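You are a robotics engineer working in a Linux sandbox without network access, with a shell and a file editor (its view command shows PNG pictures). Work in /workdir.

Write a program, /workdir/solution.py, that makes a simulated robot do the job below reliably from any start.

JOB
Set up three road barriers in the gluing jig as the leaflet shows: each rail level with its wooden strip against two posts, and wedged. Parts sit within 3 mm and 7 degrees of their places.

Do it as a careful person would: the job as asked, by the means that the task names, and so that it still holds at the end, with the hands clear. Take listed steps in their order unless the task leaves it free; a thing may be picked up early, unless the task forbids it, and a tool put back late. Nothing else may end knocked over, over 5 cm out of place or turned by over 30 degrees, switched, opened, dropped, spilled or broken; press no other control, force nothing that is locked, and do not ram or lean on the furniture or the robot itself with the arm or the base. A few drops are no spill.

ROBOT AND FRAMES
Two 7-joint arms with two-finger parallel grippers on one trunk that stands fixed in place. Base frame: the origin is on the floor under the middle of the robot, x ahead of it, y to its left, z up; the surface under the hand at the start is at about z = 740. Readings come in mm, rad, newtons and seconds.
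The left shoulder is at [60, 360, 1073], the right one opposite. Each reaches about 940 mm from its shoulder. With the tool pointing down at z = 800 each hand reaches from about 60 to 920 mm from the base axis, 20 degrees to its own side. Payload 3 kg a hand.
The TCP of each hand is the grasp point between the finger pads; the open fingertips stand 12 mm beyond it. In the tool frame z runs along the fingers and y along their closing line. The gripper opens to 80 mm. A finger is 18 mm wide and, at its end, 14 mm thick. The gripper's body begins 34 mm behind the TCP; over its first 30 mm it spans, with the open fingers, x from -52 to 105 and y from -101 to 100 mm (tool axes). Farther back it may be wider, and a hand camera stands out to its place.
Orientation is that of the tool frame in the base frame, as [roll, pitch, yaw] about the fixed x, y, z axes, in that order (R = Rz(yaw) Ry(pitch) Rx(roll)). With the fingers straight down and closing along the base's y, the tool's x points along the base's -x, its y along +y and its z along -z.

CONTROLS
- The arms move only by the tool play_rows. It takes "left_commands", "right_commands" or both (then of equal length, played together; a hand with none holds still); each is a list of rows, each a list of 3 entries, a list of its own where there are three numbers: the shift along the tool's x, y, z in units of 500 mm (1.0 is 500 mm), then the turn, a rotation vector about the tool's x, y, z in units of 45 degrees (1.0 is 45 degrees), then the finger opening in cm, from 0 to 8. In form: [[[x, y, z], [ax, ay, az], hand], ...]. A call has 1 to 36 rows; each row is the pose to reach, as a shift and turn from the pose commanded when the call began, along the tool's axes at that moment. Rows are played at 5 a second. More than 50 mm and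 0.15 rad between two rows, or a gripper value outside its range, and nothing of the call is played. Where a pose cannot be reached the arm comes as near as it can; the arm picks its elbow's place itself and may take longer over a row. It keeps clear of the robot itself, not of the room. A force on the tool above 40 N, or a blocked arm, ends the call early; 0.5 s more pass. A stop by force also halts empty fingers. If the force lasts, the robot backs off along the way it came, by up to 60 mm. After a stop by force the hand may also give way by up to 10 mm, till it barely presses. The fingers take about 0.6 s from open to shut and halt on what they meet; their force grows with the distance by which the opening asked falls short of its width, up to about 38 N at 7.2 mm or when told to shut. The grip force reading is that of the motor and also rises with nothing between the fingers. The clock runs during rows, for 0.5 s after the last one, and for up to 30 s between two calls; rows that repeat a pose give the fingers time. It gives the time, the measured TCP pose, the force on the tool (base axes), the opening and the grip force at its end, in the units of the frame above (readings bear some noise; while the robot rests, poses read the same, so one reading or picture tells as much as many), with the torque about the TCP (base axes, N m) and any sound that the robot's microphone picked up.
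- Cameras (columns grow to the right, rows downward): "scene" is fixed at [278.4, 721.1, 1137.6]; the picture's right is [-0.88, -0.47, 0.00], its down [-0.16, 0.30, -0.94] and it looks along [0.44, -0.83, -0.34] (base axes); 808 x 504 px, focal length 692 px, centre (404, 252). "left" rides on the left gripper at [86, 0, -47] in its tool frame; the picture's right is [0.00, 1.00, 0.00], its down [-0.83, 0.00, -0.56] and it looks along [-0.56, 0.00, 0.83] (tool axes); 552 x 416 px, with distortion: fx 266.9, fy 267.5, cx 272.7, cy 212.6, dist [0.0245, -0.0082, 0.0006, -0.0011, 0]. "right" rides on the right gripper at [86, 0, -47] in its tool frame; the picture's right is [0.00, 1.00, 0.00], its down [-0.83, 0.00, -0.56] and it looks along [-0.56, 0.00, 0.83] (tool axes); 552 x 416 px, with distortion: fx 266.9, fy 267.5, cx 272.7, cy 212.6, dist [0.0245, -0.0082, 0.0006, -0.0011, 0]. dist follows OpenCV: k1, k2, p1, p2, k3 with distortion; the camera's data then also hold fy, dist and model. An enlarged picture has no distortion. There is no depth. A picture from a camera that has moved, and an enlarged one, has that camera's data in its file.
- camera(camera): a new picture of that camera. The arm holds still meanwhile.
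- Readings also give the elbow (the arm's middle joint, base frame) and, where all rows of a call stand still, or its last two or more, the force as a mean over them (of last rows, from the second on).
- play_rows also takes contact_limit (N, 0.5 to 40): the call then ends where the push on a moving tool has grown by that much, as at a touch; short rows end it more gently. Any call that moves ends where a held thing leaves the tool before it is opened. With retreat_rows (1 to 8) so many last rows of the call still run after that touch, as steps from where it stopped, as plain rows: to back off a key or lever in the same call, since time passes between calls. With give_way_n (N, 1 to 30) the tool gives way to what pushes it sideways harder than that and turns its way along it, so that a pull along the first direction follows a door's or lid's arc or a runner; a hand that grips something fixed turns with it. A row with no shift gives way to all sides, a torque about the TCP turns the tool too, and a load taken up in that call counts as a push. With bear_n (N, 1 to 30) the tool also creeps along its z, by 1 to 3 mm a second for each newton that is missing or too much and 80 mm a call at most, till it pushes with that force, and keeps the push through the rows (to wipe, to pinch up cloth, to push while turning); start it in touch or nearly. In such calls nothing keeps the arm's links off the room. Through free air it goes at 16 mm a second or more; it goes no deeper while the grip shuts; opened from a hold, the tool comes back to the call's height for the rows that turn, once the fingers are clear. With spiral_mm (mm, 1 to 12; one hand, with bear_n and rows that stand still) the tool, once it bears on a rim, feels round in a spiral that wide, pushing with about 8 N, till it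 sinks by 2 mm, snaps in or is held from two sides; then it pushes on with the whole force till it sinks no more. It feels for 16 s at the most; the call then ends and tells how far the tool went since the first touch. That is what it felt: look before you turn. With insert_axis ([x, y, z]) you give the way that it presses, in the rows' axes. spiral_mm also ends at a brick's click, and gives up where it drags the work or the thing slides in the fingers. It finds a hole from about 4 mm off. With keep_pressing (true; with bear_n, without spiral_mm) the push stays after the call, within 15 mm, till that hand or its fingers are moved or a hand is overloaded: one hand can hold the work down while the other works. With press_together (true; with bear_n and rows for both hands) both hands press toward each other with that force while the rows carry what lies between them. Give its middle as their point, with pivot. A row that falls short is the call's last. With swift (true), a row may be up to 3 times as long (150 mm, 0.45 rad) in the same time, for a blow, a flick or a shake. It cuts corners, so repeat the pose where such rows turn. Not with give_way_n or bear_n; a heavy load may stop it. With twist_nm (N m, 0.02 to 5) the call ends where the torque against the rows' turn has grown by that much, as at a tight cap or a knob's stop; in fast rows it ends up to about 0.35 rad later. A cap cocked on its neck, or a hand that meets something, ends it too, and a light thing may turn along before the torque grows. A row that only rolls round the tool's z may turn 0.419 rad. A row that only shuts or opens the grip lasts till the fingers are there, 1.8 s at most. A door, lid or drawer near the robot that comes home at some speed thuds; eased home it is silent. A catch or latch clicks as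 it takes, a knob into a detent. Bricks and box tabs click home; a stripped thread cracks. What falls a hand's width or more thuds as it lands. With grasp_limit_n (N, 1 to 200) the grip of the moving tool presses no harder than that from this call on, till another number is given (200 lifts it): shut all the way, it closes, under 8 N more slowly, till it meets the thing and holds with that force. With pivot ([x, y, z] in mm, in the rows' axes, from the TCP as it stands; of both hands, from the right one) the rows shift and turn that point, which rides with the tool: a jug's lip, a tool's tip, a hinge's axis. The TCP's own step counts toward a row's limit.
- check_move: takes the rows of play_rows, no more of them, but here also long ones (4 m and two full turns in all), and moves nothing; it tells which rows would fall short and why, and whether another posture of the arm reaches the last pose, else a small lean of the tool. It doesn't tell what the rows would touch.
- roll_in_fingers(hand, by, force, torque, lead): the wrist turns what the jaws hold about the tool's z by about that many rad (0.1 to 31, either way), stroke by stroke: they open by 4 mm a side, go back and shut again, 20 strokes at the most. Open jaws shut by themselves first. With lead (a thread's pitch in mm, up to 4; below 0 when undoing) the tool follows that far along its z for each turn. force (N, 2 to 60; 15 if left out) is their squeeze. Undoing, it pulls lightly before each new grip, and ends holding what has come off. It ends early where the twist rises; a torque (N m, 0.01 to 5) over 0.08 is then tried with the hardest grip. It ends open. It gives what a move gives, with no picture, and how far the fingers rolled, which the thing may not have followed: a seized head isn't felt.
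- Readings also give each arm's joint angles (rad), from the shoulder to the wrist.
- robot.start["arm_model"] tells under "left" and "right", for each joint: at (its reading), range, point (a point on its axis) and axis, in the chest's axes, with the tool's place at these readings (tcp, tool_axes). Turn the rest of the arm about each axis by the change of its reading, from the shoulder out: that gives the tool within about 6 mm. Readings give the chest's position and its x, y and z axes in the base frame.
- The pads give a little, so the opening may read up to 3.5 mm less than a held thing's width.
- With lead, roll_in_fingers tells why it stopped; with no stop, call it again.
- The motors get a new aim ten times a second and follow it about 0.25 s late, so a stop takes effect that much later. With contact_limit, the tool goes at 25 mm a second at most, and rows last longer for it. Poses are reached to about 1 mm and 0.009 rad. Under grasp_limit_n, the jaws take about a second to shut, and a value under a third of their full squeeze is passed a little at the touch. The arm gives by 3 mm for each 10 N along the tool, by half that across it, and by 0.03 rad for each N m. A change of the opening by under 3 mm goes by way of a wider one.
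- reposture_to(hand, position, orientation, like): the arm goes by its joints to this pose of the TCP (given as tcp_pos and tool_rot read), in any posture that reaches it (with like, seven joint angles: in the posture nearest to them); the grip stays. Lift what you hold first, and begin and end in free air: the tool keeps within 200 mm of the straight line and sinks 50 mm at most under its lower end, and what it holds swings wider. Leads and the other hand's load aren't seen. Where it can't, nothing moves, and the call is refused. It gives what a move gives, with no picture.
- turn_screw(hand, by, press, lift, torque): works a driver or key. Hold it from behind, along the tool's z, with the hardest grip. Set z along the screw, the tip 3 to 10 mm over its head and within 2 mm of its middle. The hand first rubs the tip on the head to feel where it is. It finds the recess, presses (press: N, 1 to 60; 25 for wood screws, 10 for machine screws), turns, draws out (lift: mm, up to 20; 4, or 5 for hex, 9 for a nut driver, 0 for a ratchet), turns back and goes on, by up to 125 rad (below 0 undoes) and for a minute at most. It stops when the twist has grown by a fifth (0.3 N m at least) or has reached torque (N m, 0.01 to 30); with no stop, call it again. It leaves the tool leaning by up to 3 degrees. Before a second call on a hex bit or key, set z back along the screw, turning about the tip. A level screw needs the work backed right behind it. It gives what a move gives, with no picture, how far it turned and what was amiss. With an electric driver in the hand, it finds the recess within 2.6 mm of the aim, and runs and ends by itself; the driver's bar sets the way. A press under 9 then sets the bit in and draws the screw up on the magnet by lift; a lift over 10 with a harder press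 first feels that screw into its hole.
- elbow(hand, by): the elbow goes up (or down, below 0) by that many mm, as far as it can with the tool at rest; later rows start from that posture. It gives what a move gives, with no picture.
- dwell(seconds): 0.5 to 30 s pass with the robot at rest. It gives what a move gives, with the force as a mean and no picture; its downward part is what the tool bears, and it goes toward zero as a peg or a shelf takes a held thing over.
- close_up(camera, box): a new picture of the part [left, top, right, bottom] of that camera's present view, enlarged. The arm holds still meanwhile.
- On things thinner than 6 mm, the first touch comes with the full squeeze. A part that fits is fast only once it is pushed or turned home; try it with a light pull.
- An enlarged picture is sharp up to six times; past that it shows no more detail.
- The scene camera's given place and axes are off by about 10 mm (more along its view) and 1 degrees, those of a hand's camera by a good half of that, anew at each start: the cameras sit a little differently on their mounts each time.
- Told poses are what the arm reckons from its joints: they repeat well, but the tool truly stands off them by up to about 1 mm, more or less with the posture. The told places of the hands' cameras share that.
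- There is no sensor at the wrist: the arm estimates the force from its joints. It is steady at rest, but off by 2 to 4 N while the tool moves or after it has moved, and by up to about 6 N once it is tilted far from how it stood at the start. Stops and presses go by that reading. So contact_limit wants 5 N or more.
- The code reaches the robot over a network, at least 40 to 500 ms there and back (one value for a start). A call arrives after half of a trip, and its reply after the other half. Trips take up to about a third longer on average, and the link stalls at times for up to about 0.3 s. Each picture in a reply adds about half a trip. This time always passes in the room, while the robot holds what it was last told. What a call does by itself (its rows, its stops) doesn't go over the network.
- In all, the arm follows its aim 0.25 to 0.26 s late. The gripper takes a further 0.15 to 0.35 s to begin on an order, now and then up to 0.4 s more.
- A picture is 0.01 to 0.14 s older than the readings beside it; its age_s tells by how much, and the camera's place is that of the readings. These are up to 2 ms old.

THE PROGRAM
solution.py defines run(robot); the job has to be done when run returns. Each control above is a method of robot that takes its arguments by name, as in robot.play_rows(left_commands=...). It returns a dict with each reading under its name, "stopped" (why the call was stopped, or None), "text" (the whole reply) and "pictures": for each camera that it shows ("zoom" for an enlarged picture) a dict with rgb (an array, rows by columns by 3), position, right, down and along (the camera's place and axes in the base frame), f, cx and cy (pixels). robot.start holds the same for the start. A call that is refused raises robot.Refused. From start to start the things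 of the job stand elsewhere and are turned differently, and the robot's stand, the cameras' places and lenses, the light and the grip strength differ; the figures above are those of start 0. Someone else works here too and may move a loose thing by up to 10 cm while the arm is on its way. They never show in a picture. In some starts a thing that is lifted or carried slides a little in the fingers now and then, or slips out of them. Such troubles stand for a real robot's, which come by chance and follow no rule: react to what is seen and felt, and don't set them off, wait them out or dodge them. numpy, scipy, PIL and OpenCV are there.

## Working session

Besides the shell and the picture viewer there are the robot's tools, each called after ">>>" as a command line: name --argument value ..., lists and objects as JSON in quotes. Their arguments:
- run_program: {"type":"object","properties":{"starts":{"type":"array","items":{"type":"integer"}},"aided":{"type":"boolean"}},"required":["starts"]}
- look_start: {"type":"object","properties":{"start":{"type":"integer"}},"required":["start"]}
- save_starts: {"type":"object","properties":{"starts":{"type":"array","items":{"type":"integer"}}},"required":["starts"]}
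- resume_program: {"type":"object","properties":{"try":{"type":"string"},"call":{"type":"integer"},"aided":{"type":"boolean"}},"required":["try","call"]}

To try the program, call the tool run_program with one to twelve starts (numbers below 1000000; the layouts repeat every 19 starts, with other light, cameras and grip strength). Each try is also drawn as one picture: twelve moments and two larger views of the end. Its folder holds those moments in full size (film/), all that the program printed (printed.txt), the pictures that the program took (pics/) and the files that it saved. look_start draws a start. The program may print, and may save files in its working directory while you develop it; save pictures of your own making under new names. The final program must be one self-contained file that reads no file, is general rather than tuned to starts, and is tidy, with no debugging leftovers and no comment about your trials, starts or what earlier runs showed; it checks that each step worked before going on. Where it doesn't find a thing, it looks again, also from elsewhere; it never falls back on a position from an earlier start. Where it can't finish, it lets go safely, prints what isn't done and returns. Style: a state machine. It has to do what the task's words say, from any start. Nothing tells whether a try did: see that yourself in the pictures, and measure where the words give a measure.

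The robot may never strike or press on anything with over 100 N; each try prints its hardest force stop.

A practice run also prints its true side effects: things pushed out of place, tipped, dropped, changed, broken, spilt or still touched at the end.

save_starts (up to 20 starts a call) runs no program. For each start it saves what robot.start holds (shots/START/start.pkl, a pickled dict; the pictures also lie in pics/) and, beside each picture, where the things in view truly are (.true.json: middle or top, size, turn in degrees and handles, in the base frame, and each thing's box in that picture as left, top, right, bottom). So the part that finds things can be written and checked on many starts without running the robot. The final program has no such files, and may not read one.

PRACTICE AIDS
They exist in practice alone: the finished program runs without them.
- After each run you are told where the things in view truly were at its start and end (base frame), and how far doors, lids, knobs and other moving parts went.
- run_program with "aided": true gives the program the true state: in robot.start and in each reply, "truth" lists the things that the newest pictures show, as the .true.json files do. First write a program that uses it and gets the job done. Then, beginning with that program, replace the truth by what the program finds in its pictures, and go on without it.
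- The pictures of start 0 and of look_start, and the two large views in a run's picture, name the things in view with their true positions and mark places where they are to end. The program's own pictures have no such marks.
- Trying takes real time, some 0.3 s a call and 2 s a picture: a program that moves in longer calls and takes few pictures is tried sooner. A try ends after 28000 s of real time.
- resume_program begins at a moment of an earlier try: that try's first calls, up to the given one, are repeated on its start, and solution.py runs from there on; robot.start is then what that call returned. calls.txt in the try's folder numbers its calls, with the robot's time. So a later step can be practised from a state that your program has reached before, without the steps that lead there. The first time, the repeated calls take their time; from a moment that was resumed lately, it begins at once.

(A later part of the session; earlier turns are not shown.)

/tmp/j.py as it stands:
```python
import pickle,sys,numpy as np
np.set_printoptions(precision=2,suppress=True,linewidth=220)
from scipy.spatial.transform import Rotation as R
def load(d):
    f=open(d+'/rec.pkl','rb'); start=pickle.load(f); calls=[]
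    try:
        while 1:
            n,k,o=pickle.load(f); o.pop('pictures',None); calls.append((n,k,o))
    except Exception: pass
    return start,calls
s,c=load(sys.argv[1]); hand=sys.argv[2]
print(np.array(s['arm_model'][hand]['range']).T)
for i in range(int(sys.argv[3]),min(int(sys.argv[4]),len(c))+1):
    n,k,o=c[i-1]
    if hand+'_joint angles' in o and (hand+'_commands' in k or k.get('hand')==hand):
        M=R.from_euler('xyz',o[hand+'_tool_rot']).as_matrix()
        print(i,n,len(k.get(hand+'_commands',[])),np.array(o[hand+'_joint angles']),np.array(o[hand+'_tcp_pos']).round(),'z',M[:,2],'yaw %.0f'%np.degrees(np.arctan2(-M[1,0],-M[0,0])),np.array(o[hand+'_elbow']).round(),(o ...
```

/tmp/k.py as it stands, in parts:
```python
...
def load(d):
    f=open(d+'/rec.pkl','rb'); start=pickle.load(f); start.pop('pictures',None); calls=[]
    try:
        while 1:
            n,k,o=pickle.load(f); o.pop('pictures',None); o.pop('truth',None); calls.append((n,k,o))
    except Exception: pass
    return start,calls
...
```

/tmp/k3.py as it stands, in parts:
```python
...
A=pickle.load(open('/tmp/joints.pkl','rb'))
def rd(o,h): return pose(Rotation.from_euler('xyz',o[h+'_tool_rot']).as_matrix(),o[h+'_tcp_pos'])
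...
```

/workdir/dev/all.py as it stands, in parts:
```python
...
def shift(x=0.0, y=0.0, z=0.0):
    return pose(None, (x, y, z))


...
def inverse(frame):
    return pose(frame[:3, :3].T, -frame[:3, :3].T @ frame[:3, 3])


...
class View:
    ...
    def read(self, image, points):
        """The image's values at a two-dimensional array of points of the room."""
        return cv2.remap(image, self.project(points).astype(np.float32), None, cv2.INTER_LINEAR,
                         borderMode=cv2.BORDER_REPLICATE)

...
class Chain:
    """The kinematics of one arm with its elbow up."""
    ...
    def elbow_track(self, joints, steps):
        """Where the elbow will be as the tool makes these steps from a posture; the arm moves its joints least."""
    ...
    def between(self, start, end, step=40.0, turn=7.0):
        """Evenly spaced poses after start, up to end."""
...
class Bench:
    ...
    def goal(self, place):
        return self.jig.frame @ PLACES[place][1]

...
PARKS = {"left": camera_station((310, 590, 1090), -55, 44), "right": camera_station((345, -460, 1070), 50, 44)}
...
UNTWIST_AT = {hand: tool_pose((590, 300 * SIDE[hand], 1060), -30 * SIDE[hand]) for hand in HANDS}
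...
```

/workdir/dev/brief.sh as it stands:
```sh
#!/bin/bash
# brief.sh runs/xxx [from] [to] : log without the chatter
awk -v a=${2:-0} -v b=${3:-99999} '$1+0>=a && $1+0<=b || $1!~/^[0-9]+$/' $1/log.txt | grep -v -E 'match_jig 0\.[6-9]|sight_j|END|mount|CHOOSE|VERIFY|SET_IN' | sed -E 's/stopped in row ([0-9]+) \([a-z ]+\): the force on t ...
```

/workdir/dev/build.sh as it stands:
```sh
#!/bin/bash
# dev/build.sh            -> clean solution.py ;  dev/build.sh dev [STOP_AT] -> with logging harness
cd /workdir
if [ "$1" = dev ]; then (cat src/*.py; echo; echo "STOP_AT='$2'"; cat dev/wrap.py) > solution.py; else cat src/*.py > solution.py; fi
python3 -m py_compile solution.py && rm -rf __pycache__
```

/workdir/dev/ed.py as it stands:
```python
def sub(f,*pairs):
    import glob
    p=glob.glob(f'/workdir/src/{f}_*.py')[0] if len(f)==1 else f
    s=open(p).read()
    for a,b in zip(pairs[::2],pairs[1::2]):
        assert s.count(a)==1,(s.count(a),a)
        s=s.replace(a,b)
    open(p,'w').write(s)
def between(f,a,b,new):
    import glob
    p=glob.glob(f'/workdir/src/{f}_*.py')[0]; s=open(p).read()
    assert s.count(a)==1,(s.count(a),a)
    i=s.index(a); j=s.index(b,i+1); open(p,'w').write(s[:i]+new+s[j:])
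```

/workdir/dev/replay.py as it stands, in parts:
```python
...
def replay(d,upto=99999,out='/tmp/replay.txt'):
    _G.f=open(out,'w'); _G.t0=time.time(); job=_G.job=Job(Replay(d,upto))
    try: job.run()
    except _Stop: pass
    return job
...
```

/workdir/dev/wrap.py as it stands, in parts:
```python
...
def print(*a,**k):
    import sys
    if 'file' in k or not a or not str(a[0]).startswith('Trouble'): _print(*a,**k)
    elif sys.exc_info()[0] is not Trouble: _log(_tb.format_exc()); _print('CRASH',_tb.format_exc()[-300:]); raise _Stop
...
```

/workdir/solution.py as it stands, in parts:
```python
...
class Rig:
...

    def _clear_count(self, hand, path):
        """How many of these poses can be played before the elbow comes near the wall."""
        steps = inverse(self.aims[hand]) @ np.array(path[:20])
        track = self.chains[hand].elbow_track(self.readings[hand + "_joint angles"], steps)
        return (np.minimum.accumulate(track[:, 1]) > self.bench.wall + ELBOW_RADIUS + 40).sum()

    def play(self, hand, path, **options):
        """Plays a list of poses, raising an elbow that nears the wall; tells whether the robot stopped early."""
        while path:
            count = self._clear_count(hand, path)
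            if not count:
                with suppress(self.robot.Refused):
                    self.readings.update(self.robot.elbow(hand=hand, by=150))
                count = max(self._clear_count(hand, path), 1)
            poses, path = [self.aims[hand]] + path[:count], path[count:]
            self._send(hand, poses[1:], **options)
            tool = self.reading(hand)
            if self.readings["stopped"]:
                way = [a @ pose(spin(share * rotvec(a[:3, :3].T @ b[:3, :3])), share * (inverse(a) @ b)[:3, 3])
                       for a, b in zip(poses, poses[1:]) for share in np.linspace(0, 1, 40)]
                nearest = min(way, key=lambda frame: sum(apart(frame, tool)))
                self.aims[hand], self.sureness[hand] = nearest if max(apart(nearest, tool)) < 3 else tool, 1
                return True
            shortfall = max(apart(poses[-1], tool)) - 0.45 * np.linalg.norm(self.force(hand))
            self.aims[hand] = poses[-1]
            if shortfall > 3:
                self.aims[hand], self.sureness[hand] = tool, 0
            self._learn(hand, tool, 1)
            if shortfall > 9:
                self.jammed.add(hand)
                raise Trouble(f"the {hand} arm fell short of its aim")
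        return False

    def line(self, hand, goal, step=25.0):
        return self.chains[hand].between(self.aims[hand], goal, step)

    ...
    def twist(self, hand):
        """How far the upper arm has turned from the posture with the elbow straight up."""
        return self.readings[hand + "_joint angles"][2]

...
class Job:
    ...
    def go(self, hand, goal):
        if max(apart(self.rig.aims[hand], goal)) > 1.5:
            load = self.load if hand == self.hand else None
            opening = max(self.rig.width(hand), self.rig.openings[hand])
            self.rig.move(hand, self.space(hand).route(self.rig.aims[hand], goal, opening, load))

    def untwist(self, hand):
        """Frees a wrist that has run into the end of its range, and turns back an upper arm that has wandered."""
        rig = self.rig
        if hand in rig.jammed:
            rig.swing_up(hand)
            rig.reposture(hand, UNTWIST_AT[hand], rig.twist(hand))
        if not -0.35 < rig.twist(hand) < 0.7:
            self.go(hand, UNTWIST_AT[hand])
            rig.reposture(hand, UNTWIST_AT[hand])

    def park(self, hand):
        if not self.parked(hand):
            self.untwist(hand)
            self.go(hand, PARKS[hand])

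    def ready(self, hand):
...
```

>>> resume_program --try "029_start215" --call 504

```text
start 215: the program ran to its end; ended at 950 s after 82 calls; force stops 0; side effects: none; picture: runs/031_start215/film.png
truly, at the start (base frame, mm): gluing jig middle [690.0, -70.0, 763.0], turned -90.0 degrees; large barrier post middle [465.0, 201.0, 759.0], turned 78.0 degrees; large barrier post middle [535.0, 133.0, 759.0], turned -67.0 degrees; large barrier rail middle [501.0, -343.0, 743.0], turned 37.0 degrees; red wedge middle [612.0, 73.0, 766.0], turned 6.0 degrees; large barrier post middle [697.0, 340.0, 763.0], turned 130.0 degrees; large barrier post middle [690.0, 203.0, 767.0], turned -88.0 degrees; large barrier rail middle [646.0, -356.0, 764.0], turned -100.0 degrees; red wedge middle [674.0, 82.0, 766.0], turned -2.0 degrees; large barrier post middle [769.0, 330.0, 764.0], turned 68.0 degrees; large barrier post middle [788.0, 208.0, 767.0], turned 79.0 degrees; large barrier rail middle [690.0, -364.0, 764.0], turned -100.0 degrees; red wedge middle [714.0, 109.0, 774.0], turned 36.0 degrees; rail board middle [685.0, -363.0, 754.0], turned -100.0 degrees; finished sample barrier middle [762.0, -377.0, 767.0], turned -100.0 degrees; post board middle [690.0, 205.0, 755.0], turned -90.0 degrees
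truly, at the end (base frame, mm): gluing jig middle [690.0, -70.0, 763.0], turned -90.0 degrees; large barrier post middle [766.0, -140.0, 776.0], turned 90.0 degrees; large barrier post middle [766.0, 0.0, 776.0], turned -90.0 degrees; large barrier rail middle [501.0, -343.0, 743.0], turned 37.0 degrees; red wedge middle [470.0, -69.0, 766.0], turned 30.0 degrees; large barrier post middle [702.0, 0.0, 776.0], turned 90.0 degrees; large barrier post middle [410.0, 49.0, 752.0], turned 55.0 degrees; large barrier rail middle [646.0, -356.0, 764.0], turned -100.0 degrees; red wedge middle [469.0, 110.0, 766.0], turned -30.0 degrees; large barrier post middle [825.0, 0.0, 752.0], turned -61.0 degrees; large barrier post middle [702.0, -140.0, 776.0], turned 90.0 degrees; large barrier rail middle [690.0, -364.0, 764.0], turned -100.0 degrees; red wedge middle [500.0, 20.0, 766.0], turned 60.0 degrees; rail board middle [685.0, -363.0, 754.0], turned -100.0 degrees; finished sample barrier middle [762.0, -377.0, 767.0], turned -100.0 degrees; barrier leaflet middle [959.0, -61.0, 873.0], turned -88.0 degrees
real s 105 troubles 0 wall -560
```

```bash
cd /workdir && export OMP_NUM_THREADS=1; dev/brief.sh runs/030_start215 0 20 | head -20; python3 /tmp/j.py runs/030_start215 left 1 12; dev/brief.sh runs/031_start215 0 90 | head -30;  python3 /tmp/j.py runs/031_start215 right 1 40 | cut -c1-150
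```

```text
 0 0 CALIBRATE
 1 2 SAID left hand out of reach, approached as far as the arm can: row 7 (row 7: joint 5, 6 at its end (1 is at the shoulder); short by 19.0 mm and 0.017 rad)
 1 2 TROUBLE the left arm fell short of its aim
 1 2 RECOVER
 1 2 TAKE_STOCK
 1 2 CALIBRATE
 3 7 untwist left q [-1.1 -0.1 1.2 2.1 0.1 1. -0.5] off 0.4 0.1
 4 9 untwist left q [0. -0. 0.1 2.1 -0. 1. -0.4] off 0.1 0.2
 17 32 find_fixture 0.56 jig [690.8 -75. 765.6] tilt 0.0 yaw -0.2 moved 0.3 0.2
 17 32 <genexpr> 0.27 jig [691.2 -74.1 765.6] tilt 0.0 yaw 90.0 moved 0.9 0.2
 17 32 <genexpr> 0.34 jig [690.4 -75.1 765.6] tilt 0.0 yaw -180.0 moved 0.4 0.3
 17 32 <genexpr> 0.28 jig [691.2 -73.4 765.6] tilt 0.0 yaw -90.2 moved 1.6 0.0
 17 36 find_fixture 0.60 jig [688.9 -72.2 765.6] tilt 0.0 yaw -0.0 moved 2.1 0.0
 17 36 <genexpr> 0.27 jig [690.9 -71.6 765.6] tilt 0.0 yaw 89.8 moved 2.1 0.1
 17 36 <genexpr> 0.37 jig [688.1 -71.9 765.6] tilt 0.0 yaw -179.9 moved 0.8 0.1
 17 36 <genexpr> 0.25 jig [690.2 -70.7 765.6] tilt 0.0 yaw -90.4 moved 2.0 0.3
[[-2.86 -1.73 -2.86  0.1  -2.86 -0.58 -3.65]
 [ 2.86  1.73  2.86  3.04  2.86  3.12  2.08]]
1 play_rows 20 [-0.17  0.34  0.9   2.04 -2.86 -0.57  2.01] [380. -10. 985.] z [-0.   -0.51 -0.86] yaw -90 [ 222.  323. 1354.] 
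2 play_rows 5 [-0.48  0.29  1.22  2.04 -2.86 -0.57  2.02] [ 384.  -15. 1037.] z [ 0.06 -0.57 -0.82] yaw -92 [ 201.  346. 1367.] 
3 reposture_to 0 [-1.08 -0.08  1.18  2.13  0.09  1.04 -0.48] [ 590.  300. 1060.] z [ 0.  0. -1.] yaw -30 [ 130.  329. 1391.] 
4 reposture_to 0 [ 0.04 -0.03  0.07  2.14 -0.    1.03 -0.41] [ 590.  300. 1060.] z [ 0.  0. -1.] yaw -30 [ 132.  351. 1391.] 
5 play_rows 13 [-0.11 -0.71 -0.42  2.73 -0.12  1.06 -1.34] [ 363.  514. 1057.] z [ 0.1  -0.15 -0.98] yaw -55 [ -93.  378. 1361.] 
 0 0 CALIBRATE
 6 6 ELBOW right [139.0, -378.8, 1389.0] [-1.3 0.3 2.1 2.5 -0.2 0.4 -0.1] [399. 28. 1012.]
 8 8 ELBOW right [117.9, -381.0, 1394.0] [-1.5 0.3 2.4 2.5 -0.1 0.5 -0.2] [399. 28. 1038.]
 10 9 ELBOW right [89.0, -380.9, 1398.0] [-1.9 0.3 2.7 2.5 0.1 0.5 -0.3] [400. 0. 1037.]
 12 11 ELBOW right [84.9, -405.0, 1395.0] [-1.9 0.3 2.7 2.6 -0. 0.6 -0.3] [400. -27. 1038.]
 14 12 ELBOW right [65.1, -414.1, 1395.1] [-2.1 0.4 2.8 2.6 0. 0.6 -0.3] [400. -56. 1037.]
 16 14 ELBOW right [60.1, -438.9, 1390.0] [-2.1 0.4 2.7 2.7 -0.1 0.6 -0.3] [400. -83. 1038.]
 18 15 ELBOW right [43.0, -448.0, 1387.0] [-2.1 0.5 2.7 2.7 -0.1 0.6 -0.3] [401. -111. 1038.]
 20 16 ELBOW right [22.9, -451.0, 1384.0] [-2.3 0.5 2.8 2.7 -0. 0.7 -0.4] [401. -139. 1038.]
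 22 17 ELBOW right [1.1, -448.9, 1381.9] [-2.4 0.6 2.8 2.8 -0. 0.7 -0.5] [401. -166. 1038.]
 24 19 ELBOW right [-5.0, -472.1, 1373.0] [-2.4 0.6 2.7 2.8 -0.1 0.7 -0.5] [402. -194. 1037.]
 26 20 ELBOW right [-19.9, -475.0, 1367.9] [-2.4 0.7 2.7 2.8 -0.1 0.8 -0.5] [402. -222. 1038.]
 28 21 ELBOW right [-33.8, -478.0, 1362.2] [-2.5 0.7 2.7 2.8 -0.2 0.8 -0.5] [403. -250. 1038.]
 30 22 ELBOW right [-46.9, -476.0, 1358.8] [-2.5 0.7 2.7 2.8 -0.2 0.8 -0.6] [403. -278. 1038.]
 32 24 ELBOW right [-64.2, -437.0, 1365.1] [-2.8 0.7 2.8 2.8 -0.1 0.9 -0.7] [403. -306. 1038.]
 34 25 ELBOW right [-71.0, -433.2, 1362.9] [-2.8 0.7 2.8 2.8 -0.1 0.9 -0.8] [404. -334. 1038.]
 36 26 ELBOW right [-75.1, -445.9, 1356.9] [-2.8 0.7 2.7 2.8 -0.2 0.9 -0.8] [404. -362. 1038.]
 38 27 ELBOW right [-76.1, -442.0, 1357.9] [-2.8 0.7 2.7 2.8 -0.2 0.9 -0.8] [405. -389. 1037.]
 40 28 ELBOW right [-75.9, -446.1, 1356.9] [-2.8 0.7 2.7 2.8 -0.2 0.9 -0.8] [405. -389. 1037.]
 48 38 ELBOW right [-76.9, -436.9, 1359.0] [-2.9 0.7 2.7 2.8 -0.2 0.9 -0.8] [404. -389. 1038.]
 50 39 ELBOW right [-47.8, -425.2, 1374.0] [-2.8 0.6 2.8 2.7 -0.1 0.9 -0.7] [423. -370. 1037.]
 52 41 ELBOW right [-17.0, -431.0, 1381.9] [-2.7 0.5 2.7 2.7 -0.1 0.9 -0.6] [443. -350. 1036.]
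 54 42 ELBOW right [9.0, -402.1, 1393.1] [-2.8 0.4 2.9 2.6 -0. 0.9 -0.5] [462. -330. 1035.]
 57 49 find_fixture 0.55 jig [691.3 -76.2 765.6] tilt 0.0 yaw -0.5 moved 3.6 0.5
 57 49 <genexpr> 0.28 jig [691.5 -75.5 765.6] tilt 0.0 yaw 89.7 moved 0.7 0.1
 57 49 <genexpr> 0.38 jig [690.7 -77.3 765.6] tilt 0.0 yaw -180.8 moved 1.2 0.4
 57 49 <genexpr> 0.29 jig [691.7 -76.4 765.6] tilt 0.0 yaw -90.0 moved 0.5 0.5
 57 53 find_fixture 0.60 jig [689.1 -72.3 765.6] tilt 0.0 yaw -0.1 moved 2.3 0.1
 57 53 <genexpr> 0.28 jig [690.9 -72. 765.6] tilt 0.0 yaw 89.9 moved 1.9 0.1
 57 53 <genexpr> 0.38 jig [688.2 -72.2 765.6] tilt 0.0 yaw -179.8 moved 0.9 0.3
[[-2.86 -1.73 -2.86  0.1  -2.86 -0.58 -3.65]
 [ 2.86  1.73  2.86  3.04  2.86  3.12  2.08]]
5 play_rows 7 [-1.19  0.32  1.99  2.5  -0.33  0.46  0.  ] [ 399.   28. 1012.] z [ 0.12  0.33 -0.94] yaw 59 [ 155. -394. 1384.] 
6 elbow 0 [-1.3   0.26  2.11  2.51 -0.18  0.44 -0.1 ] [ 399.   28. 1012.] z [ 0.13  0.33 -0.94] yaw 59 [ 139. -379. 1389.] 
7 play_rows 1 [-1.35  0.32  2.17  2.48 -0.25  0.52 -0.05] [ 399.   28. 1038.] z [ 0.13  0.33 -0.94] yaw 59 [ 138. -399. 1388.] 
8 elbow 0 [-1.55  0.26  2.38  2.48 -0.08  0.51 -0.17] [ 399.   28. 1038.] z [ 0.13  0.33 -0.94] yaw 59 [ 118. -381. 1394.] 
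9 play_rows 1 [-1.64  0.32  2.42  2.54 -0.13  0.53 -0.16] [ 399.    1. 1037.] z [ 0.12  0.32 -0.94] yaw 59 [ 112. -403. 1393.] 
10 elbow 0 [-1.92  0.26  2.71  2.54  0.06  0.53 -0.3 ] [ 400.    0. 1037.] z [ 0.12  0.32 -0.94] yaw 59 [  89. -381. 1398.] 
11 play_rows 1 [-1.91  0.33  2.65  2.59 -0.02  0.55 -0.27] [ 400.  -27. 1037.] z [ 0.12  0.31 -0.95] yaw 58 [  85. -405. 1395.] 
12 elbow 0 [-1.91  0.33  2.65  2.58 -0.02  0.55 -0.27] [ 400.  -27. 1038.] z [ 0.12  0.3  -0.95] yaw 58 [  85. -405. 1395.] 
13 play_rows 1 [-1.88  0.41  2.57  2.63 -0.13  0.58 -0.22] [ 400.  -56. 1037.] z [ 0.12  0.29 -0.95] yaw 58 [  83. -434. 1390.] 
14 elbow 0 [-2.07  0.38  2.77  2.63  0.02  0.58 -0.33] [ 400.  -56. 1037.] z [ 0.12  0.29 -0.95] yaw 58 [  65. -414. 1395.] 
15 play_rows 1 [-2.05  0.45  2.69  2.67 -0.08  0.61 -0.29] [ 400.  -84. 1038.] z [ 0.12  0.28 -0.95] yaw 57 [  60. -439. 1390.] 
16 elbow 0 [-2.05  0.45  2.69  2.67 -0.08  0.61 -0.29] [ 400.  -83. 1038.] z [ 0.12  0.28 -0.95] yaw 57 [  60. -439. 1390.] 
17 play_rows 1 [-2.02  0.53  2.59  2.7  -0.19  0.65 -0.25] [ 401. -111. 1038.] z [ 0.12  0.26 -0.96] yaw 56 [  57. -467. 1381.] 
18 elbow 0 [-2.15  0.49  2.72  2.71 -0.07  0.64 -0.34] [ 401. -111. 1038.] z [ 0.12  0.26 -0.96] yaw 56 [  43. -448. 1387.] 
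19 play_rows 1 [-2.13  0.56  2.64  2.73 -0.17  0.68 -0.31] [ 402. -139. 1038.] z [ 0.12  0.25 -0.96] yaw 56 [  37. -472. 1379.] 
20 elbow 0 [-2.26  0.53  2.78  2.74 -0.04  0.68 -0.41] [ 401. -139. 1038.] z [ 0.12  0.25 -0.96] yaw 56 [  23. -451. 1384.] 
21 play_rows 1 [-2.24  0.6   2.69  2.77 -0.14  0.71 -0.38] [ 401. -167. 1037.] z [ 0.12  0.24 -0.96] yaw 55 [  15. -475. 1375.] 
22 elbow 0 [-2.39  0.57  2.84  2.77 -0.    0.7  -0.48] [ 401. -166. 1038.] z [ 0.12  0.24 -0.96] yaw 55 [   1. -449. 1382.] 
23 play_rows 1 [-2.35  0.63  2.73  2.79 -0.12  0.74 -0.46] [ 402. -194. 1037.] z [ 0.12  0.23 -0.97] yaw 55 [  -5. -472. 1373.] 
24 elbow 0 [-2.36  0.63  2.73  2.79 -0.12  0.74 -0.45] [ 402. -194. 1037.] z [ 0.12  0.23 -0.97] yaw 55 [  -5. -472. 1373.] 
25 play_rows 1 [-2.33  0.69  2.63  2.8  -0.23  0.8  -0.42] [ 402. -222. 1038.] z [ 0.11  0.21 -0.97] yaw 54 [ -12. -494. 1362.] 
26 elbow 0 [-2.42  0.67  2.73  2.8  -0.14  0.79 -0.49] [ 402. -222. 1038.] z [ 0.11  0.21 -0.97] yaw 54 [ -20. -475. 1368.] 
27 play_rows 1 [-2.4   0.73  2.63  2.81 -0.24  0.82 -0.46] [ 402. -250. 1038.] z [ 0.12  0.2  -0.97] yaw 53 [ -29. -496. 1356.] 
28 elbow 0 [-2.48  0.7   2.71  2.82 -0.16  0.81 -0.52] [ 403. -250. 1038.] z [ 0.11  0.2  -0.97] yaw 53 [ -34. -478. 1362.] 
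29 play_rows 1 [-2.46  0.75  2.62  2.82 -0.26  0.86 -0.52] [ 403. -277. 1037.] z [ 0.11  0.18 -0.98] yaw 53 [ -42. -495. 1353.] 
30 elbow 0 [-2.54  0.72  2.7   2.82 -0.18  0.85 -0.57] [ 403. -278. 1038.] z [ 0.11  0.18 -0.98] yaw 53 [ -47. -476. 1359.] 
31 play_rows 1 [-2.53  0.77  2.6   2.82 -0.28  0.89 -0.56] [ 403. -306. 1037.] z [ 0.11  0.17 -0.98] yaw 52 [ -54. -492. 1349.] 
32 elbow 0 [-2.75  0.7   2.84  2.82 -0.06  0.86 -0.74] [ 403. -306. 1038.] z [ 0.11  0.17 -0.98] yaw 52 [ -64. -437. 1365.] 
33 play_rows 1 [-2.73  0.73  2.73  2.82 -0.16  0.89 -0.72] [ 403. -333. 1038.] z [ 0.11  0.16 -0.98] yaw 51 [ -69. -453. 1358.] 
34 elbow 0 [-2.81  0.71  2.82  2.82 -0.08  0.89 -0.78] [ 404. -334. 1038.] z [ 0.11  0.15 -0.98] yaw 51 [ -71. -433. 1363.] 
35 play_rows 1 [-2.79  0.74  2.71  2.82 -0.18  0.9  -0.78] [ 404. -362. 1038.] z [ 0.11  0.15 -0.98] yaw 51 [ -75. -447. 1357.] 
36 elbow 0 [-2.79  0.74  2.71  2.82 -0.18  0.9  -0.78] [ 404. -362. 1038.] z [ 0.12  0.14 -0.98] yaw 51 [ -75. -446. 1357.] 
37 play_rows 1 [-2.75  0.76  2.59  2.8  -0.29  0.93 -0.75] [ 405. -389. 1038.] z [ 0.11  0.13 -0.98] yaw 50 [ -77. -463. 1351.] 
38 elbow 0 [-2.83  0.72  2.68  2.8  -0.21  0.92 -0.81] [ 405. -389. 1037.] z [ 0.11  0.13 -0.99] yaw 50 [ -76. -442. 1358.] 
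39 play_rows 1 [-2.81  0.73  2.66  2.8  -0.22  0.92 -0.8 ] [ 405. -389. 1037.] z [ 0.11  0.13 -0.99] yaw 50 [ -76. -447. 1357.] 
40 elbow 0 [-2.81  0.73  2.66  2.8  -0.22  0.92 -0.8 ] [ 405. -389. 1037.] z [ 0.11  0.13 -0.99] yaw 50 [ -76. -446. 1357.] 
```

```bash
cd /workdir && export OMP_NUM_THREADS=1 && cat > /tmp/k6.py <<'E'
__name__='x'
exec(open('/tmp/k3.py').read())
# every recorded state of the right arm from which it was sent to its park: elbow for each kind of route
def routes(ch,start,goal,table=740):
    for rise, inward in ((None, 0), (0, 0), (60, 0), (60, 1), (150, 0), (150, 1), (-100, 1)):
        stops = [start, goal]
        if rise is not None:
            height = np.clip(max(start[2, 3], goal[2, 3]) + rise, table + 100, table + 340)
            stops[1:1] = [shift(inward * (520 - end[0, 3]), 0, height - end[2, 3]) @ end for end in stops]
        yield [tool for leg in zip(stops, stops[1:]) for tool in ch.between(*leg, 28.0)]
    stops=[start,UNTWIST_AT['right'],goal]
    yield [tool for leg in zip(stops, stops[1:]) for tool in ch.between(*leg, 28.0)]
    yield ch.between(start,UNTWIST_AT['right'],28.)
n=0
for d in A:
    if d[5:8] not in ('026','029'): continue
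    s,c=A[d]; ch=Chain(s['arm_model']['right'],np.array(s['chest position']),-1)
    for i,(nm,k,o) in enumerate(c[:-1]):
        if 'right_commands' in k and len(k['right_commands'])==4 and k['right_commands'][0][2]==8 and np.abs(k['right_commands'][-1][0]).max()<1e-6:
            q=np.array(o['right_joint angles']); T=rd(o,'right'); n+=1
            m=np.array([ch.elbow_track(q,inverse(T)@np.array(p))[:,1].min() for p in routes(ch,T,PARKS['right'])])
            if (m[:2].min() if -0.35<q[2]<0.7 else m[-1])<-440: print(d[5:],i+1,q[:3],T[:3,3].round(),round(o['right_elbow'][1]),m.round())
print(n)
E
python3 /tmp/k6.py | cut -c1-260 | tail -40
```

```text
026_start41 557 [ 1.15  0.94 -0.19] [440.  55. 838.] -90 [-525. -538. -551. -494. -551. -494. -458. -489. -359.]
026_start41 594 [ 0.68  0.41 -0.16] [572. -61. 873.] -242 [-446. -469. -482. -463. -482. -463. -423. -434. -355.]
026_start70 623 [ 0.68  0.65 -0.08] [626.  30. 874.] -205 [-428. -447. -458. -451. -458. -451. -412. -421. -354.]
029_start209 272 [-0.15  1.21  0.72] [815. -70. 852.] -353 [-590. -574. -579. -616. -579. -616. -590. -579. -446.]
029_start214 753 [-0.44  0.71  1.14] [560. -17. 904.] -392 [-615. -628. -636. -630. -636. -630. -595. -614. -499.]
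029_start215 503 [0.24 0.39 0.46] [398.  28. 833.] -278 [-576. -599. -611. -573. -611. -573. -524. -577. -414.]
029_start217 690 [ 0.73  0.42 -0.27] [ 573. -105.  853.] -241 [-447. -451. -458. -451. -458. -451. -440. -481. -358.]
029_start217 798 [ 1.16  0.93 -0.18] [439.  60. 829.] -90 [-525. -539. -551. -494. -551. -494. -457. -486. -358.]
029_start217 859 [ 0.57  0.38 -0.04] [563. -69. 875.] -259 [-424. -445. -455. -437. -455. -437. -401. -413. -353.]
029_start223 676 [ 0.69  0.65 -0.17] [657.   6. 901.] -208 [-442. -456. -467. -466. -467. -466. -426. -435. -355.]
129
```

```bash
cd /workdir && export OMP_NUM_THREADS=1 && cat > /tmp/e.py <<'E'
exec(open('/workdir/dev/ed.py').read())
sub('e','def _clear_count(','def clear_count(','np.array(path[:20])','np.array(path)',
'count = self._clear_count(hand, path)\n','count = self.clear_count(hand, path[:20])\n',
'max(self._clear_count(hand, path), 1)','max(self.clear_count(hand, path[:20]), 1)')
sub('h','def untwist(self, hand):','def untwist(self, hand, anyway=False):',
'        if not -0.35 < rig.twist(hand) < 0.7:','        if anyway or not -0.35 < rig.twist(hand) < 0.7:',
'''            self.untwist(hand)
            self.go(hand, PARKS[hand])
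''','''            way = self.rig.line(hand, PARKS[hand])
            self.untwist(hand, self.rig.clear_count(hand, way) < len(way))
            self.go(hand, PARKS[hand])
''')
E
python3 /tmp/e.py; awk 'length>120' src/*.py; dev/build.sh; python3 - <<'E'
import ast,re,collections
s=open('/workdir/solution.py').read(); t=ast.parse(s)
words=collections.Counter(re.findall(r'[A-Za-z_]\w*',re.sub(r'""".*?"""','',s,flags=re.S)))
names=set()
for n in ast.walk(t):
    if isinstance(n,(ast.FunctionDef,ast.ClassDef)): names.add(n.name)
    if isinstance(n,ast.Name) and isinstance(n.ctx,ast.Store): names.add(n.id)
    if isinstance(n,ast.Attribute) and isinstance(n.ctx,ast.Store): names.add(n.attr)
    if isinstance(n,ast.alias): names.add(n.asname or n.name)
print('once:',[n for n in names if words[n]<2])
loads={n.attr for n in ast.walk(t) if isinstance(n,ast.Attribute) and isinstance(n.ctx,ast.Load)}
print('attrs never read:',{n.attr for n in ast.walk(t) if isinstance(n,ast.Attribute) and isinstance(n.ctx,ast.Store)}-loads)
for f in ast.walk(t):
    if isinstance(f,ast.FunctionDef):
        st={n.id for n in ast.walk(f) if isinstance(n,ast.Name) and isinstance(n.ctx,ast.Store)}|{a.arg for a in f.args.args}
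        ld={n.id for n in ast.walk(f) if isinstance(n,ast.Name) and isinstance(n.ctx,ast.Load)}
        u=st-ld-{'_','self'}
        if u: print(f.name,u)
E
python3 -m pyflakes solution.py 2>&1 | head
```

```text
once: []
attrs never read: {'ends', 'shares'}
python3.13: No module named pyflakes
```

```bash
cd /workdir && for r in runs/028_start106 runs/028_start112; do ls $r; cat $r/printed.txt; grep -c . $r/calls.txt; grep -E "elbow|reposture" $r/calls.txt | tr '\n' ';'; echo; done; sed -n 1,60p dev/wrap.py | cut -c1-220
```

```text
calls.txt
film
film.png
pics
printed.txt
solution.py
All three barriers are set up and wedged.
640
12 10.8 s elbow;14 12.7 s elbow;16 14.5 s elbow;24 21.6 s elbow;26 23.4 s elbow;28 25.5 s elbow;45 49.8 s elbow;47 51.6 s elbow;49 53.4 s elbow;61 72.4 s elbow;63 74.2 s elbow;65 76.0 s elbow;67 77.8 s elbow;183 252.1 s reposture_to;222 330.0 s reposture_to;346 556.1 s reposture_to;401 657.4 s reposture_to;414 688.7 s elbow;444 739.4 s reposture_to;485 819.8 s reposture_to;545 935.6 s reposture_to;554 960.6 s reposture_to;633 1087.3 s reposture_to;
calls.txt
film
film.png
pics
printed.txt
solution.py
All three barriers are set up and wedged.
638
10 9.2 s elbow;18 15.9 s elbow;20 17.6 s elbow;39 38.5 s elbow;51 58.8 s elbow;53 60.4 s elbow;174 229.0 s reposture_to;256 378.7 s reposture_to;329 513.0 s reposture_to;332 521.0 s reposture_to;384 614.7 s reposture_to;420 690.3 s reposture_to;429 740.5 s reposture_to;454 798.4 s reposture_to;495 874.2 s reposture_to;552 990.4 s reposture_to;604 1079.2 s reposture_to;629 1119.8 s reposture_to;


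# ======== development harness
import pickle as _pk, time as _tm, traceback as _tb, zlib as _zl
np.set_printoptions(suppress=True, precision=2, linewidth=220)
_KINDS={'large barrier post':'post','large barrier rail':'rail','red wedge':'wedge','finished sample barrier':'sample','gluing jig':'jig','post board':'post board','rail board':'rail board','barrier leaflet':'leaflet'}
class _Stop(BaseException): pass
class _G: f=None; n=0; t0=0; truth=[]; job=None; t=0
def _log(*a): print('%3d %4.0f'%(_G.n,_tm.time()-_G.t0),*a,file=_G.f,flush=True)
def _desc(t):
    if t is None: return 'None'
    s='%s %s tilt %.1f yaw %.1f'%(t.kind,t.middle.round(1),tilt(t.frame),heading(t.frame[:,1])-90)
    c=[(np.linalg.norm(np.array(u['centre'])-t.middle),i) for i,u in enumerate(_G.truth) if _KINDS.get(u['name'])==t.kind]
    if c:
        u=_G.truth[min(c)[1]]; s+=' | true d %.1f tilt %s yaw %s'%(min(c)[0],u['tilt'],u['yaw']+90)
    return s
class _Rec:
    def __init__(s,r):
        s.r=r; s.start=r.start; s.Refused=r.Refused; s.f=open('rec.pkl','wb'); _pk.dump(dict(r.start),s.f); _G.truth=r.start.get('truth',[])
    def __getattr__(s,name):
        def call(**k):
            out=getattr(s.r,name)(**k); _G.n+=1; _G.truth=out.get('truth',_G.truth)
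            o=dict(out); o['pictures']={c:dict(p,rgb=cv2.imencode('.png',p['rgb'])[1]) for c,p in out.get('pictures',{}).items()}
            _pk.dump((name,k,o),s.f); s.f.flush()
            if out.get('stopped') and 'as was asked' not in out['stopped']: _log('STOP',out['stopped'][:110])
            if name=='elbow': _log('ELBOW',k['hand'],out[k['hand']+'_elbow'],np.round(out[k['hand']+'_joint angles'],1),np.round(out[k['hand']+'_tcp_pos']))
            for l in out.get('text','').split('\n'):
                if name!='elbow' and ('sound' in l or 'short' in l or 'reach' in l): _log('SAID',l[:160])
            return out
        return call
def _hook(cls,name,fmt,before=False):
    f=getattr(cls,name)
    def g(self,*a,**k):
        if before: _log(fmt(self,*a))
        r=f(self,*a,**k)
        if not before:
            m=fmt(self,r,*a)
            if m: _log('  ',m)
        return r
    g.__name__=name; setattr(cls,name,g)
def _state(n):
    def fmt(self):
        if n==STOP_AT: raise _Stop
        p=self.plan
        return n.upper()+(' %s %s cost %.0f grip %s w%.0f open %.0f lean %.0f place %s goal %s%s'%(p.hand,_desc(p.part),p.cost,p.grip.frame[:3,3].round(0),p.grip.width,p.opening,180-tilt(p.part.frame@p.grip.frame),p.plac
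    return fmt
for _n in 'calibrate find_fixtures survey search choose clear_before_jig draw_jig fetch slide_clear hand_over set_down set_in verify inspect recover take_stock put_away unload finish'.split(): hasattr(Job,_n) and _hook(J
_bf=best_fit
def best_fit(guesses,views,*a,**k):
    r=_bf(guesses,views,*a,**k)
    import sys
    who=sys._getframe(1).f_code.co_name
    if who not in('refit','tried','find_in') and not(who=='look_over_jig' and r[1]<.1) and not(who=='sight_jig' and r[1]>.6): _log('    ',who,'%.2f'%r[1],_desc(r[0]),'moved %.1f %.1f'%miss(r[0].kind,r[0].frame,guesses[0]
    return r
_hook(Bench,'recognise',lambda s,r,kind,v,p,*a:'recognise %s at %s: %.2f %s'%(kind,p.mean(0).round(),r[1],_desc(r[0])))
_hook(Bench,'find_in',lambda s,r,seat,*a:r[1]>.1 and (r[1]<.68 or not sits_at(r[0],seat.frame)) and 'find_in %.2f %s'%(r[1],_desc(r[0])))
_hook(Job,'measure_load',lambda s,r,v:'load %d %.2f %s'%(len(v),judge(r,v,s.bench.things())[0],_desc(r)))
_hook(Job,'recheck',lambda s,r,h,p:'recheck %s %.2f %s'%(r,judge(p,p.views[-1:],s.bench.things(p))[0],_desc(p)))
_hook(Rig,'feel',lambda s,r,h,g,l:'feel %s %s short %s F %s w %.1f'%(h,r and s.readings['stopped'][:60],(s.reading(h)-g[-1])[:3,3].round(1),s.force(h),s.width(h)))
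_hook(Rig,'shut',lambda s,r,h:'shut %s -> %.1f F %s grip %s'%(h,s.width(h),s.force(h),s.readings[h+'_grasp_force']))
```

```bash
cd /workdir && grep -n "ends\b\|shares\b" src/a_geom.py src/c_vision.py | head -12; cat > /tmp/k7.py <<'E'
import pickle,numpy as np
np.set_printoptions(precision=1,suppress=True,linewidth=220)
A=pickle.load(open('/tmp/joints.pkl','rb'))
for d,(s,c) in A.items():
    if d[5:8]<'021': continue
    for i,(n,k,o) in enumerate(c):
        for hand in ('left','right'):
            if hand+'_force' in o and (hand+'_commands' in k or k.get('hand')==hand):
                F=np.array(o[hand+'_force']); st=o['stopped'] or ''
                if np.linalg.norm(F)>24 or (st and 'as was asked' not in st and 'left the' not in st and 'leaves' not in st):
                    print(d[5:],i+1,hand,n,len(k.get(hand+'_commands',[])),{a:b for a,b in k.items() if 'commands' not in a},F,np.array(o[hand+'_tcp_pos']).round(),'w',o[hand+'_grip_width'],st[:90])
E
python3 /tmp/k7.py | cut -c1-240 | tail -40
```

```text
src/a_geom.py:85:def prism(profile, axis, ends):
src/a_geom.py:87:    return np.array([np.insert(np.array(p, float), axis, end) for p in profile for end in ends])
src/a_geom.py:144:        ends, shares, base = [], [], 0
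src/a_geom.py:149:                ends += [(base + i, base + j)] * count
src/a_geom.py:150:                shares += [(k + 0.7) / (count + 0.4) for k in range(count)]
src/a_geom.py:152:        ends, shares = np.array(ends), np.array(shares)[:, None]
src/a_geom.py:153:        a, b = self.corners[ends[:, 0]], self.corners[ends[:, 1]]
src/a_geom.py:154:        points, along = a + shares * (b - a), unit(b - a)
src/a_geom.py:167:        self.ends, self.shares = ends[keep], shares[keep]
src/c_vision.py:230:    merits, shares = [], []
src/c_vision.py:243:        shares.append(clear.mean())
src/c_vision.py:244:    return (np.average(merits, weights=shares), max(shares)) if shares else (0.0, 0.0)
022_start13 315 left play_rows 5 {} [0.3 1.8 0.7] [874. 324. 896.] w 79.9 stopped in row 3 (left hand): the force on the tool passed its limit at 40 N (the readings
026_start52 328 right play_rows 7 {} [ -0.5 -15.6  27.2] [ 659. -291.  920.] w 6.2 
029_start215 505 right play_rows 19 {} [ 0.1 -1.4  0. ] [ 403. -236. 1036.] w 80.2 stopped in row 19 (right hand): the arm was blocked; the commanded pose is now the measure
```

```bash
cd /workdir && sed -n 160,170p src/a_geom.py; dev/brief.sh runs/026_start52 322 336; cat > /tmp/k8.py <<'E'
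import pickle,numpy as np
A=pickle.load(open('/tmp/joints.pkl','rb'))
s,c=A['runs/026_start52']
for i in (327,328,329): print(i,c[i-1][2]['text'][:700].replace('\n',' | '),'\n')
E
python3 /tmp/k8.py
```

```text
            gaps = self.gaps(points + 0.15 * (np.cos(angle) * u + np.sin(angle) * v))
            ring.append(np.where(gaps.min(1) < 0, names[gaps.argmin(1)], -1))
        ring = np.array(ring)
        filled = (ring >= 0).sum(0)
        mixed = ((ring >= 0) & (ring != ring.max(0))).any(0)
        keep = (filled < 23) & (mixed | (np.abs(filled - 12) > 1))
        self.points, self.along = points[keep], along[keep]
        self.ends, self.shares = ends[keep], shares[keep]

    def _spans(self, points, eye, grow):
        """Where the rays from the eye enter and leave each solid; 1 is at the point."""
323 1881 feel right False short [-0.5 0.8 -0.] F [0.4 -0.4 1.9] w 20.1
325 1884 shut right -> 5.9 F [1. -0.2 1.2] grip 21.3
326 1886 feel right False short [-0.5 0.5 0.2] F [-0.2 0.1 2.1] w 5.9
329 1892 STOP stopped in row 4 (right hand): the held thing left the tool; the commanded pose is now the measured one
329 1892 TROUBLE the right arm was stopped: stopped in row 4 (right hand): the held thing left the tool; the commanded pose is now the measured one
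329 1892 RECOVER
331 1895 TAKE_STOCK
335 1901 untwist left q [0. -0. 0.1 2.1 -0. 1. -0.4] off 0.2 0.4
327 t: 678.7 | left_tcp_pos: [363.4, 514.5, 1058.2] | left_tool_rot: [3.138, 0.171, 2.178] | left_force: [-2.2, 0.5, -1.6] | left_moment: [-0.02, -0.16, 0.15] | left_grip_width: 79.7 | left_grasp_force: 0.0 | left_joint angles: [-0.18, -0.7, -0.353, 2.73, -0.065, 1.052, -1.389] | left_elbow: [-87.1, 362.0, 1364.1] | right_tcp_pos: [593.5, -465.9, 905.9] | right_tool_rot: [3.135, 0.004, -1.626] | right_force: [-0.1, -1.0, 1.5] | right_moment: [0.2, -0.01, 0.03] | right_grip_width: 5.6 | right_grasp_force: 42.1 | right_joint angles: [-0.375, 0.236, 0.178, 2.234, -0.063, 0.684, -1.669] | right_elbow: [207.9, -402.0, 1361.2] | right joints allow a turn about the tool's z of: [3.84, -2.094] | chest position: [-0.1, 0.2, 1073.1] | chest a 

328 t: 681.3 | left_tcp_pos: [362.6, 514.0, 1058.5] | left_tool_rot: [3.138, 0.171, 2.178] | left_force: [0.5, 0.5, 1.0] | left_moment: [-0.01, 0.13, 0.11] | left_grip_width: 79.7 | left_grasp_force: 0.0 | left_joint angles: [-0.18, -0.7, -0.353, 2.73, -0.065, 1.052, -1.389] | left_elbow: [-87.1, 362.0, 1364.1] | right_tcp_pos: [658.9, -290.8, 920.1] | right_tool_rot: [-3.14, -0.009, -1.59] | right_force: [-0.5, -15.6, 27.2] | right_moment: [-0.18, 0.26, 0.24] | right_grip_width: 6.2 | right_grasp_force: 42.3 | right_joint angles: [-0.133, 0.365, 0.26, 2.005, -0.143, 0.787, -1.339] | right_elbow: [248.2, -364.0, 1339.9] | right joints allow a turn about the tool's z of: [4.014, -2.793] | chest position: [-0.5, -0.5, 1073.0] | chest  

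329 t: 683.1 | left_tcp_pos: [363.2, 515.9, 1058.0] | left_tool_rot: [3.138, 0.173, 2.18] | left_force: [1.1, 0.4, 0.4] | left_moment: [0.06, 0.22, -0.01] | left_grip_width: 79.7 | left_grasp_force: 0.0 | left_joint angles: [-0.182, -0.703, -0.354, 2.73, -0.065, 1.052, -1.389] | left_elbow: [-87.9, 362.0, 1363.8] | right_tcp_pos: [673.0, -227.1, 903.8] | right_tool_rot: [3.131, -0.002, -1.581] | right_force: [0.4, 0.4, 1.1] | right_moment: [-0.11, 0.05, -0.02] | right_grip_width: 0.0 | right_grasp_force: 32.8 | right_joint angles: [-0.049, 0.457, 0.279, 1.908, -0.168, 0.808, -1.241] | right_elbow: [272.0, -346.9, 1320.9] | right joints allow a turn about the tool's z of: [4.014, -2.793] | chest position: [0.5, 0.8, 1073.1] | chest a 
```

```bash
cd /workdir && export OMP_NUM_THREADS=1 && python3 - <<'E'
exec(open('/workdir/dev/ed.py').read())
sub('a','        self.ends, self.shares = ends[keep], shares[keep]\n','')
E
grep -n "FETCH\|TROUBLE\|DROP" runs/029_start215/log.txt | cut -c1-170 | sed -n 1,40p
```

```text
125:167  308 FETCH right post [465.2 201.9 758.8] tilt 0.0 yaw -191.8 | true d 1.0 tilt 0 yaw 168.0 cost 3 grip [ 0.  0. 34.] w22 open 36 lean 0 place 0 goal [ 767. -140.
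148:195  373 FETCH left post [769.1 330.7 765. ] tilt 12.2 yaw -201.4 | true d 1.2 tilt 13 yaw 158.0 cost 5 grip [ 0.  1. 33.] w22 open 36 lean 5 place 1 goal [766.   0. 
156:211  411 DROP post [766.   1. 866.]
157:211  411 TROUBLE test drop of a post
181:234  452 FETCH left post [535.5 133.  758.8] tilt 0.0 yaw 22.7 | true d 0.5 tilt 0 yaw 23.0 cost 6 grip [ 0.  1. 33.] w22 open 36 lean 10 place 1 goal [766.   0. 758.
204:257  503 FETCH left post [690.4 204.2 766.8] tilt 0.0 yaw -178.1 | true d 1.3 tilt 0 yaw 2.0 cost 9 grip [ 0. -1. 33.] w22 open 36 lean 20 place 2 goal [ 702. -140.  
211:268  527 DROP post [699. -33. 866.]
212:268  527 TROUBLE test drop of a post
236:287  557 FETCH left post [789.  209.  766.8] tilt 0.0 yaw -10.6 | true d 1.4 tilt 0 yaw 169.0 cost 9 grip [ 0.  1. 33.] w22 open 36 lean 20 place 2 goal [ 703. -140. 
259:314  622 FETCH left post [697.3 341.3 763.5] tilt 8.8 yaw 40.4 | true d 1.4 tilt 9 yaw 220.0 cost 4 grip [ 0.  0. 34.] w22 open 36 lean 9 place 3 goal [702.   0. 758.
282:337  684 FETCH left wedge [714.9 109.9 774.2] tilt 0.0 yaw -234.3 | true d 1.3 tilt 0 yaw 126.0 cost 38 grip [-7.  0. 48.] w24 open 32 lean 0 place None goal [494.  2
320:366  762 FETCH right wedge [674.9  82.7 766.2] tilt 0.0 yaw 88.2 | true d 1.1 tilt 0 yaw 88.0 cost 37 grip [-7.  0. 48.] w24 open 38 lean 0 place None goal [474. 116.
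354:401  839 FETCH left wedge [612.5  73.1 766.2] tilt 0.0 yaw -263.9 | true d 0.6 tilt 0 yaw 96.0 cost 37 grip [-7.  0. 48.] w24 open 38 lean 0 place None goal [466. -64
387:431  905 TROUBLE no post can be brought to its place
458:480 1047 FETCH right post [748.   81.3 756.1] tilt 125.2 yaw -128.8 | true d 1.2 tilt 125 yaw 51.0 cost 80 grip [0. 8. 1.] w39 open 47 lean 10 place None goal [401.  
475:504 1106 FETCH left post [410.8  48.7 752.5] tilt 112.0 yaw -34.7 | true d 1.0 tilt 112 yaw 145.0 cost 59 grip [0. 9. 1.] w39 open 53 lean 8 place None goal [427.  50
477:505 1116 TROUBLE the right arm was stopped: stopped in row 19 (right hand): the arm was blocked; the commanded pose is now the measured one
499:533 1210 FETCH left post [410.8  49.5 752.5] tilt 112.0 yaw -34.6 | true d 1.0 tilt 112 yaw 145.0 cost 59 grip [0. 9. 1.] w39 open 53 lean 8 place None goal [427.  50
516:553 1278 FETCH left post [410.3  50.3 752.5] tilt 112.0 yaw -269.9 | true d 0.6 tilt 112 yaw 270.0 cost 74 grip [0. 9. 5.] w39 open 53 lean 52 place None goal [380. -
536:574 1347 FETCH left post [379.8 -38.2 758.8] tilt 0.0 yaw -180.3 | true d 0.4 tilt 0 yaw 180.0 cost 3 grip [ 0.  0. 34.] w22 open 36 lean 0 place 4 goal [ 638. -140. 
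538:575 1350 TROUBLE the left arm fell short of its aim
541:576 1352 TROUBLE the left arm fell short of its aim
544:577 1353 TROUBLE the left arm fell short of its aim
547:578 1354 TROUBLE the left arm fell short of its aim
550:579 1355 TROUBLE the left arm fell short of its aim
553:580 1356 TROUBLE the left arm fell short of its aim
556:581 1357 TROUBLE the left arm fell short of its aim
559:582 1358 TROUBLE the left arm fell short of its aim
562:583 1359 TROUBLE the left arm fell short of its aim
565:584 1360 TROUBLE the left arm fell short of its aim
568:585 1362 TROUBLE the left arm fell short of its aim
574:587 1364 TROUBLE the left arm fell short of its aim
579:589 1366 TROUBLE the left arm fell short of its aim
```

```bash
cd /workdir && export OMP_NUM_THREADS=1 && cat > /tmp/r215.py <<'E'
exec(open('/workdir/dev/replay.py').read())
DROPS=dict(post=2,rail=2,wedge=2)
print(open('/workdir/dev/drops.py').read())
E
python3 /tmp/r215.py; tail -30 runs/029_start215/solution.py | grep -n DROPS; cat dev/b_plan.py | head -50
```

```text
# ---- development only: let parts fall on purpose to exercise the recovery
import os as _os, re as _re
_START=int((_re.findall(r'start(\d+)',_os.getcwd()) or [0])[0])
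_RNG=np.random.default_rng(_START); _LEFT=dict(DROPS) if _START>=200 else {}
_go=Job.go
def _go2(self,hand,goal):
    import sys
    if self.load and hand==self.hand and sys._getframe(1).f_code.co_name=='set_in' and _LEFT.get(self.load.kind,0)>0:
        kind=self.load.kind; todo=sum(PLACES[p][0]==kind for p in self.bench.empty_places())
        if _RNG.random()<_LEFT[kind]/(_LEFT[kind]+todo-1):
            _LEFT[kind]-=1; rig=self.rig
            path=self.space(hand).route(rig.aims[hand],goal,rig.width(hand),self.load)
            path=path[:max(1,int(len(path)*_RNG.uniform(.4,1.1)))]
            if path[:-3]: rig.play(hand,path[:-3])
            rig.openings[hand]=rig.width(hand)+_RNG.uniform(2,8); rig.play(hand,path[-3:]+path[-1:]*3)
            rig.openings[hand]=0; rig._send(hand,[rig.aims[hand]]*5)
            _log('DROP',kind,rig.aims[hand][:3,3].round())
            raise Trouble('test drop of a '+kind)
    return _go(self,hand,goal)
Job.go=_go2

10:DROPS=dict(post=2,rail=3,wedge=1)
14:_RNG=np.random.default_rng(_START); _LEFT=dict(DROPS) if _START>=200 else {}
"""random dead-end test of the planner: b_plan.py job kind seed count [onjig]"""
exec(open('/workdir/dev/replay.py').read()); quiet()
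name,kind,seed,count=sys.argv[1],sys.argv[2],int(sys.argv[3]),int(sys.argv[4]); onjig=len(sys.argv)>5
job=restore(name); b=job.bench; job.leeway=0
for t in b.things(): t.shape=SHAPES[t.kind]
def dropped(t):
    t.frame[2,3]+=b.table+80-t.bottom
    while t.bottom>b.table+.01 and min(o.gaps(t.skin[::2]).min() for o in b.things())>.3: t.frame[2,3]-=.5
    return t
def scene(i):
    rng=np.random.default_rng(seed*1000+i)
    place=int(rng.choice([p for p in range(12) if PLACES[p][0]==kind]))
    b.parts=[Thing(PLACES[p][0],b.goal(p)) for p in range(place)]
    b.parts+=[Thing(k,b.fixtures[n].frame@f) for n,k,f in HOLDERS if k=='wedge'!=kind]
    b.failures=[]; b.cloth_give=6; job.set_downs=[]; job.moves=0
    while 1:
        rest=LYING[kind][rng.integers(len(LYING[kind]))]
        R=about(EZ,rng.uniform(0,360))@rest
        if onjig: R=spin(rng.normal(0,.3 if kind!='rail' else .05,3))@R; at=b.jig.middle+rng.uniform(-110,110,3)
        else: at=np.array([rng.uniform(430,b.jig.middle[0]+130),b.jig.middle[1]+rng.uniform(-400,450),0])
        t=dropped(Thing(kind,pose(R,at-R@SHAPES[kind].middle)))
        if np.linalg.norm(b.cloth[:,:2]-t.middle[:2],axis=1).min()<30 or t.middle[0]>830: continue
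        if onjig:
            near=[o for o in b.things() if np.linalg.norm(o.middle-t.middle)<o.shape.radius+t.shape.radius+40]
            P=np.vstack([o.skin for o in near]); P=P[(np.linalg.norm(P-t.middle,axis=1)<t.shape.radius+60)&(P[:,2]>b.table+5)]
            for k in range(700):
                u=t.at(shift(*rng.normal(0,1.2,3)-(0,0,.5))@turned(t.frame,spin(rng.normal(0,1,3)*(.05 if kind!='rail' else .012)+(kind=='rail')*t.frame[:3,1]*rng.normal(0,.08)),t.middle))
                Q=P[np.linalg.norm(P-u.middle,axis=1)<t.shape.radius]
                if u.middle[2]<t.middle[2] and u.bottom>b.table and(not len(Q) or u.gaps(Q).min()>0): t=u
        if onjig or abs(b.floor([t.middle])[0,2]-t.bottom)<1: break
    b.parts.append(t); return t,place
if __name__=='__main__' and count:
  for i in eval(os.environ.get("ONLY","range(count)")):
    t,place=scene(i); s='%2d place %d %s:'%(i,place,_desc(t)); t0=time.time(); _G.t0=t0
    for step in range(16):
        try: job.choose()
        except Trouble: s+=' DEAD'; break
        p=job.plan; s+=' %s%s%d'%(p.hand[0],'' if p.part is t else '*'+p.part.kind,p.cost)+('>t%d'%tilt(p.goal) if p.place is None else '')
        if p.place is not None:
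            p.part.frame=b.goal(p.place)
            if len(b.empty_places())<12-place: break
            continue
        f=p.goal
        if p.sliding: s+='S'; p.part.frame=f; continue
        if p.part.kind!='rail' and tilt(f)<45: f=pose(about(EZ,heading(f[:,0])),(*f[:2,3],b.table))
        elif np.allclose(f[2,:3],p.part.frame[2,:3]) or p.part.kind=='rail' and abs(f[2,2])>.9:
            s+='='
        p.part.frame=f; job.set_downs.append((p.part.kind,p.part.middle))
    else: s+=' LOOP'
    print(s,'%.0fs'%(time.time()-t0),flush=True)
```

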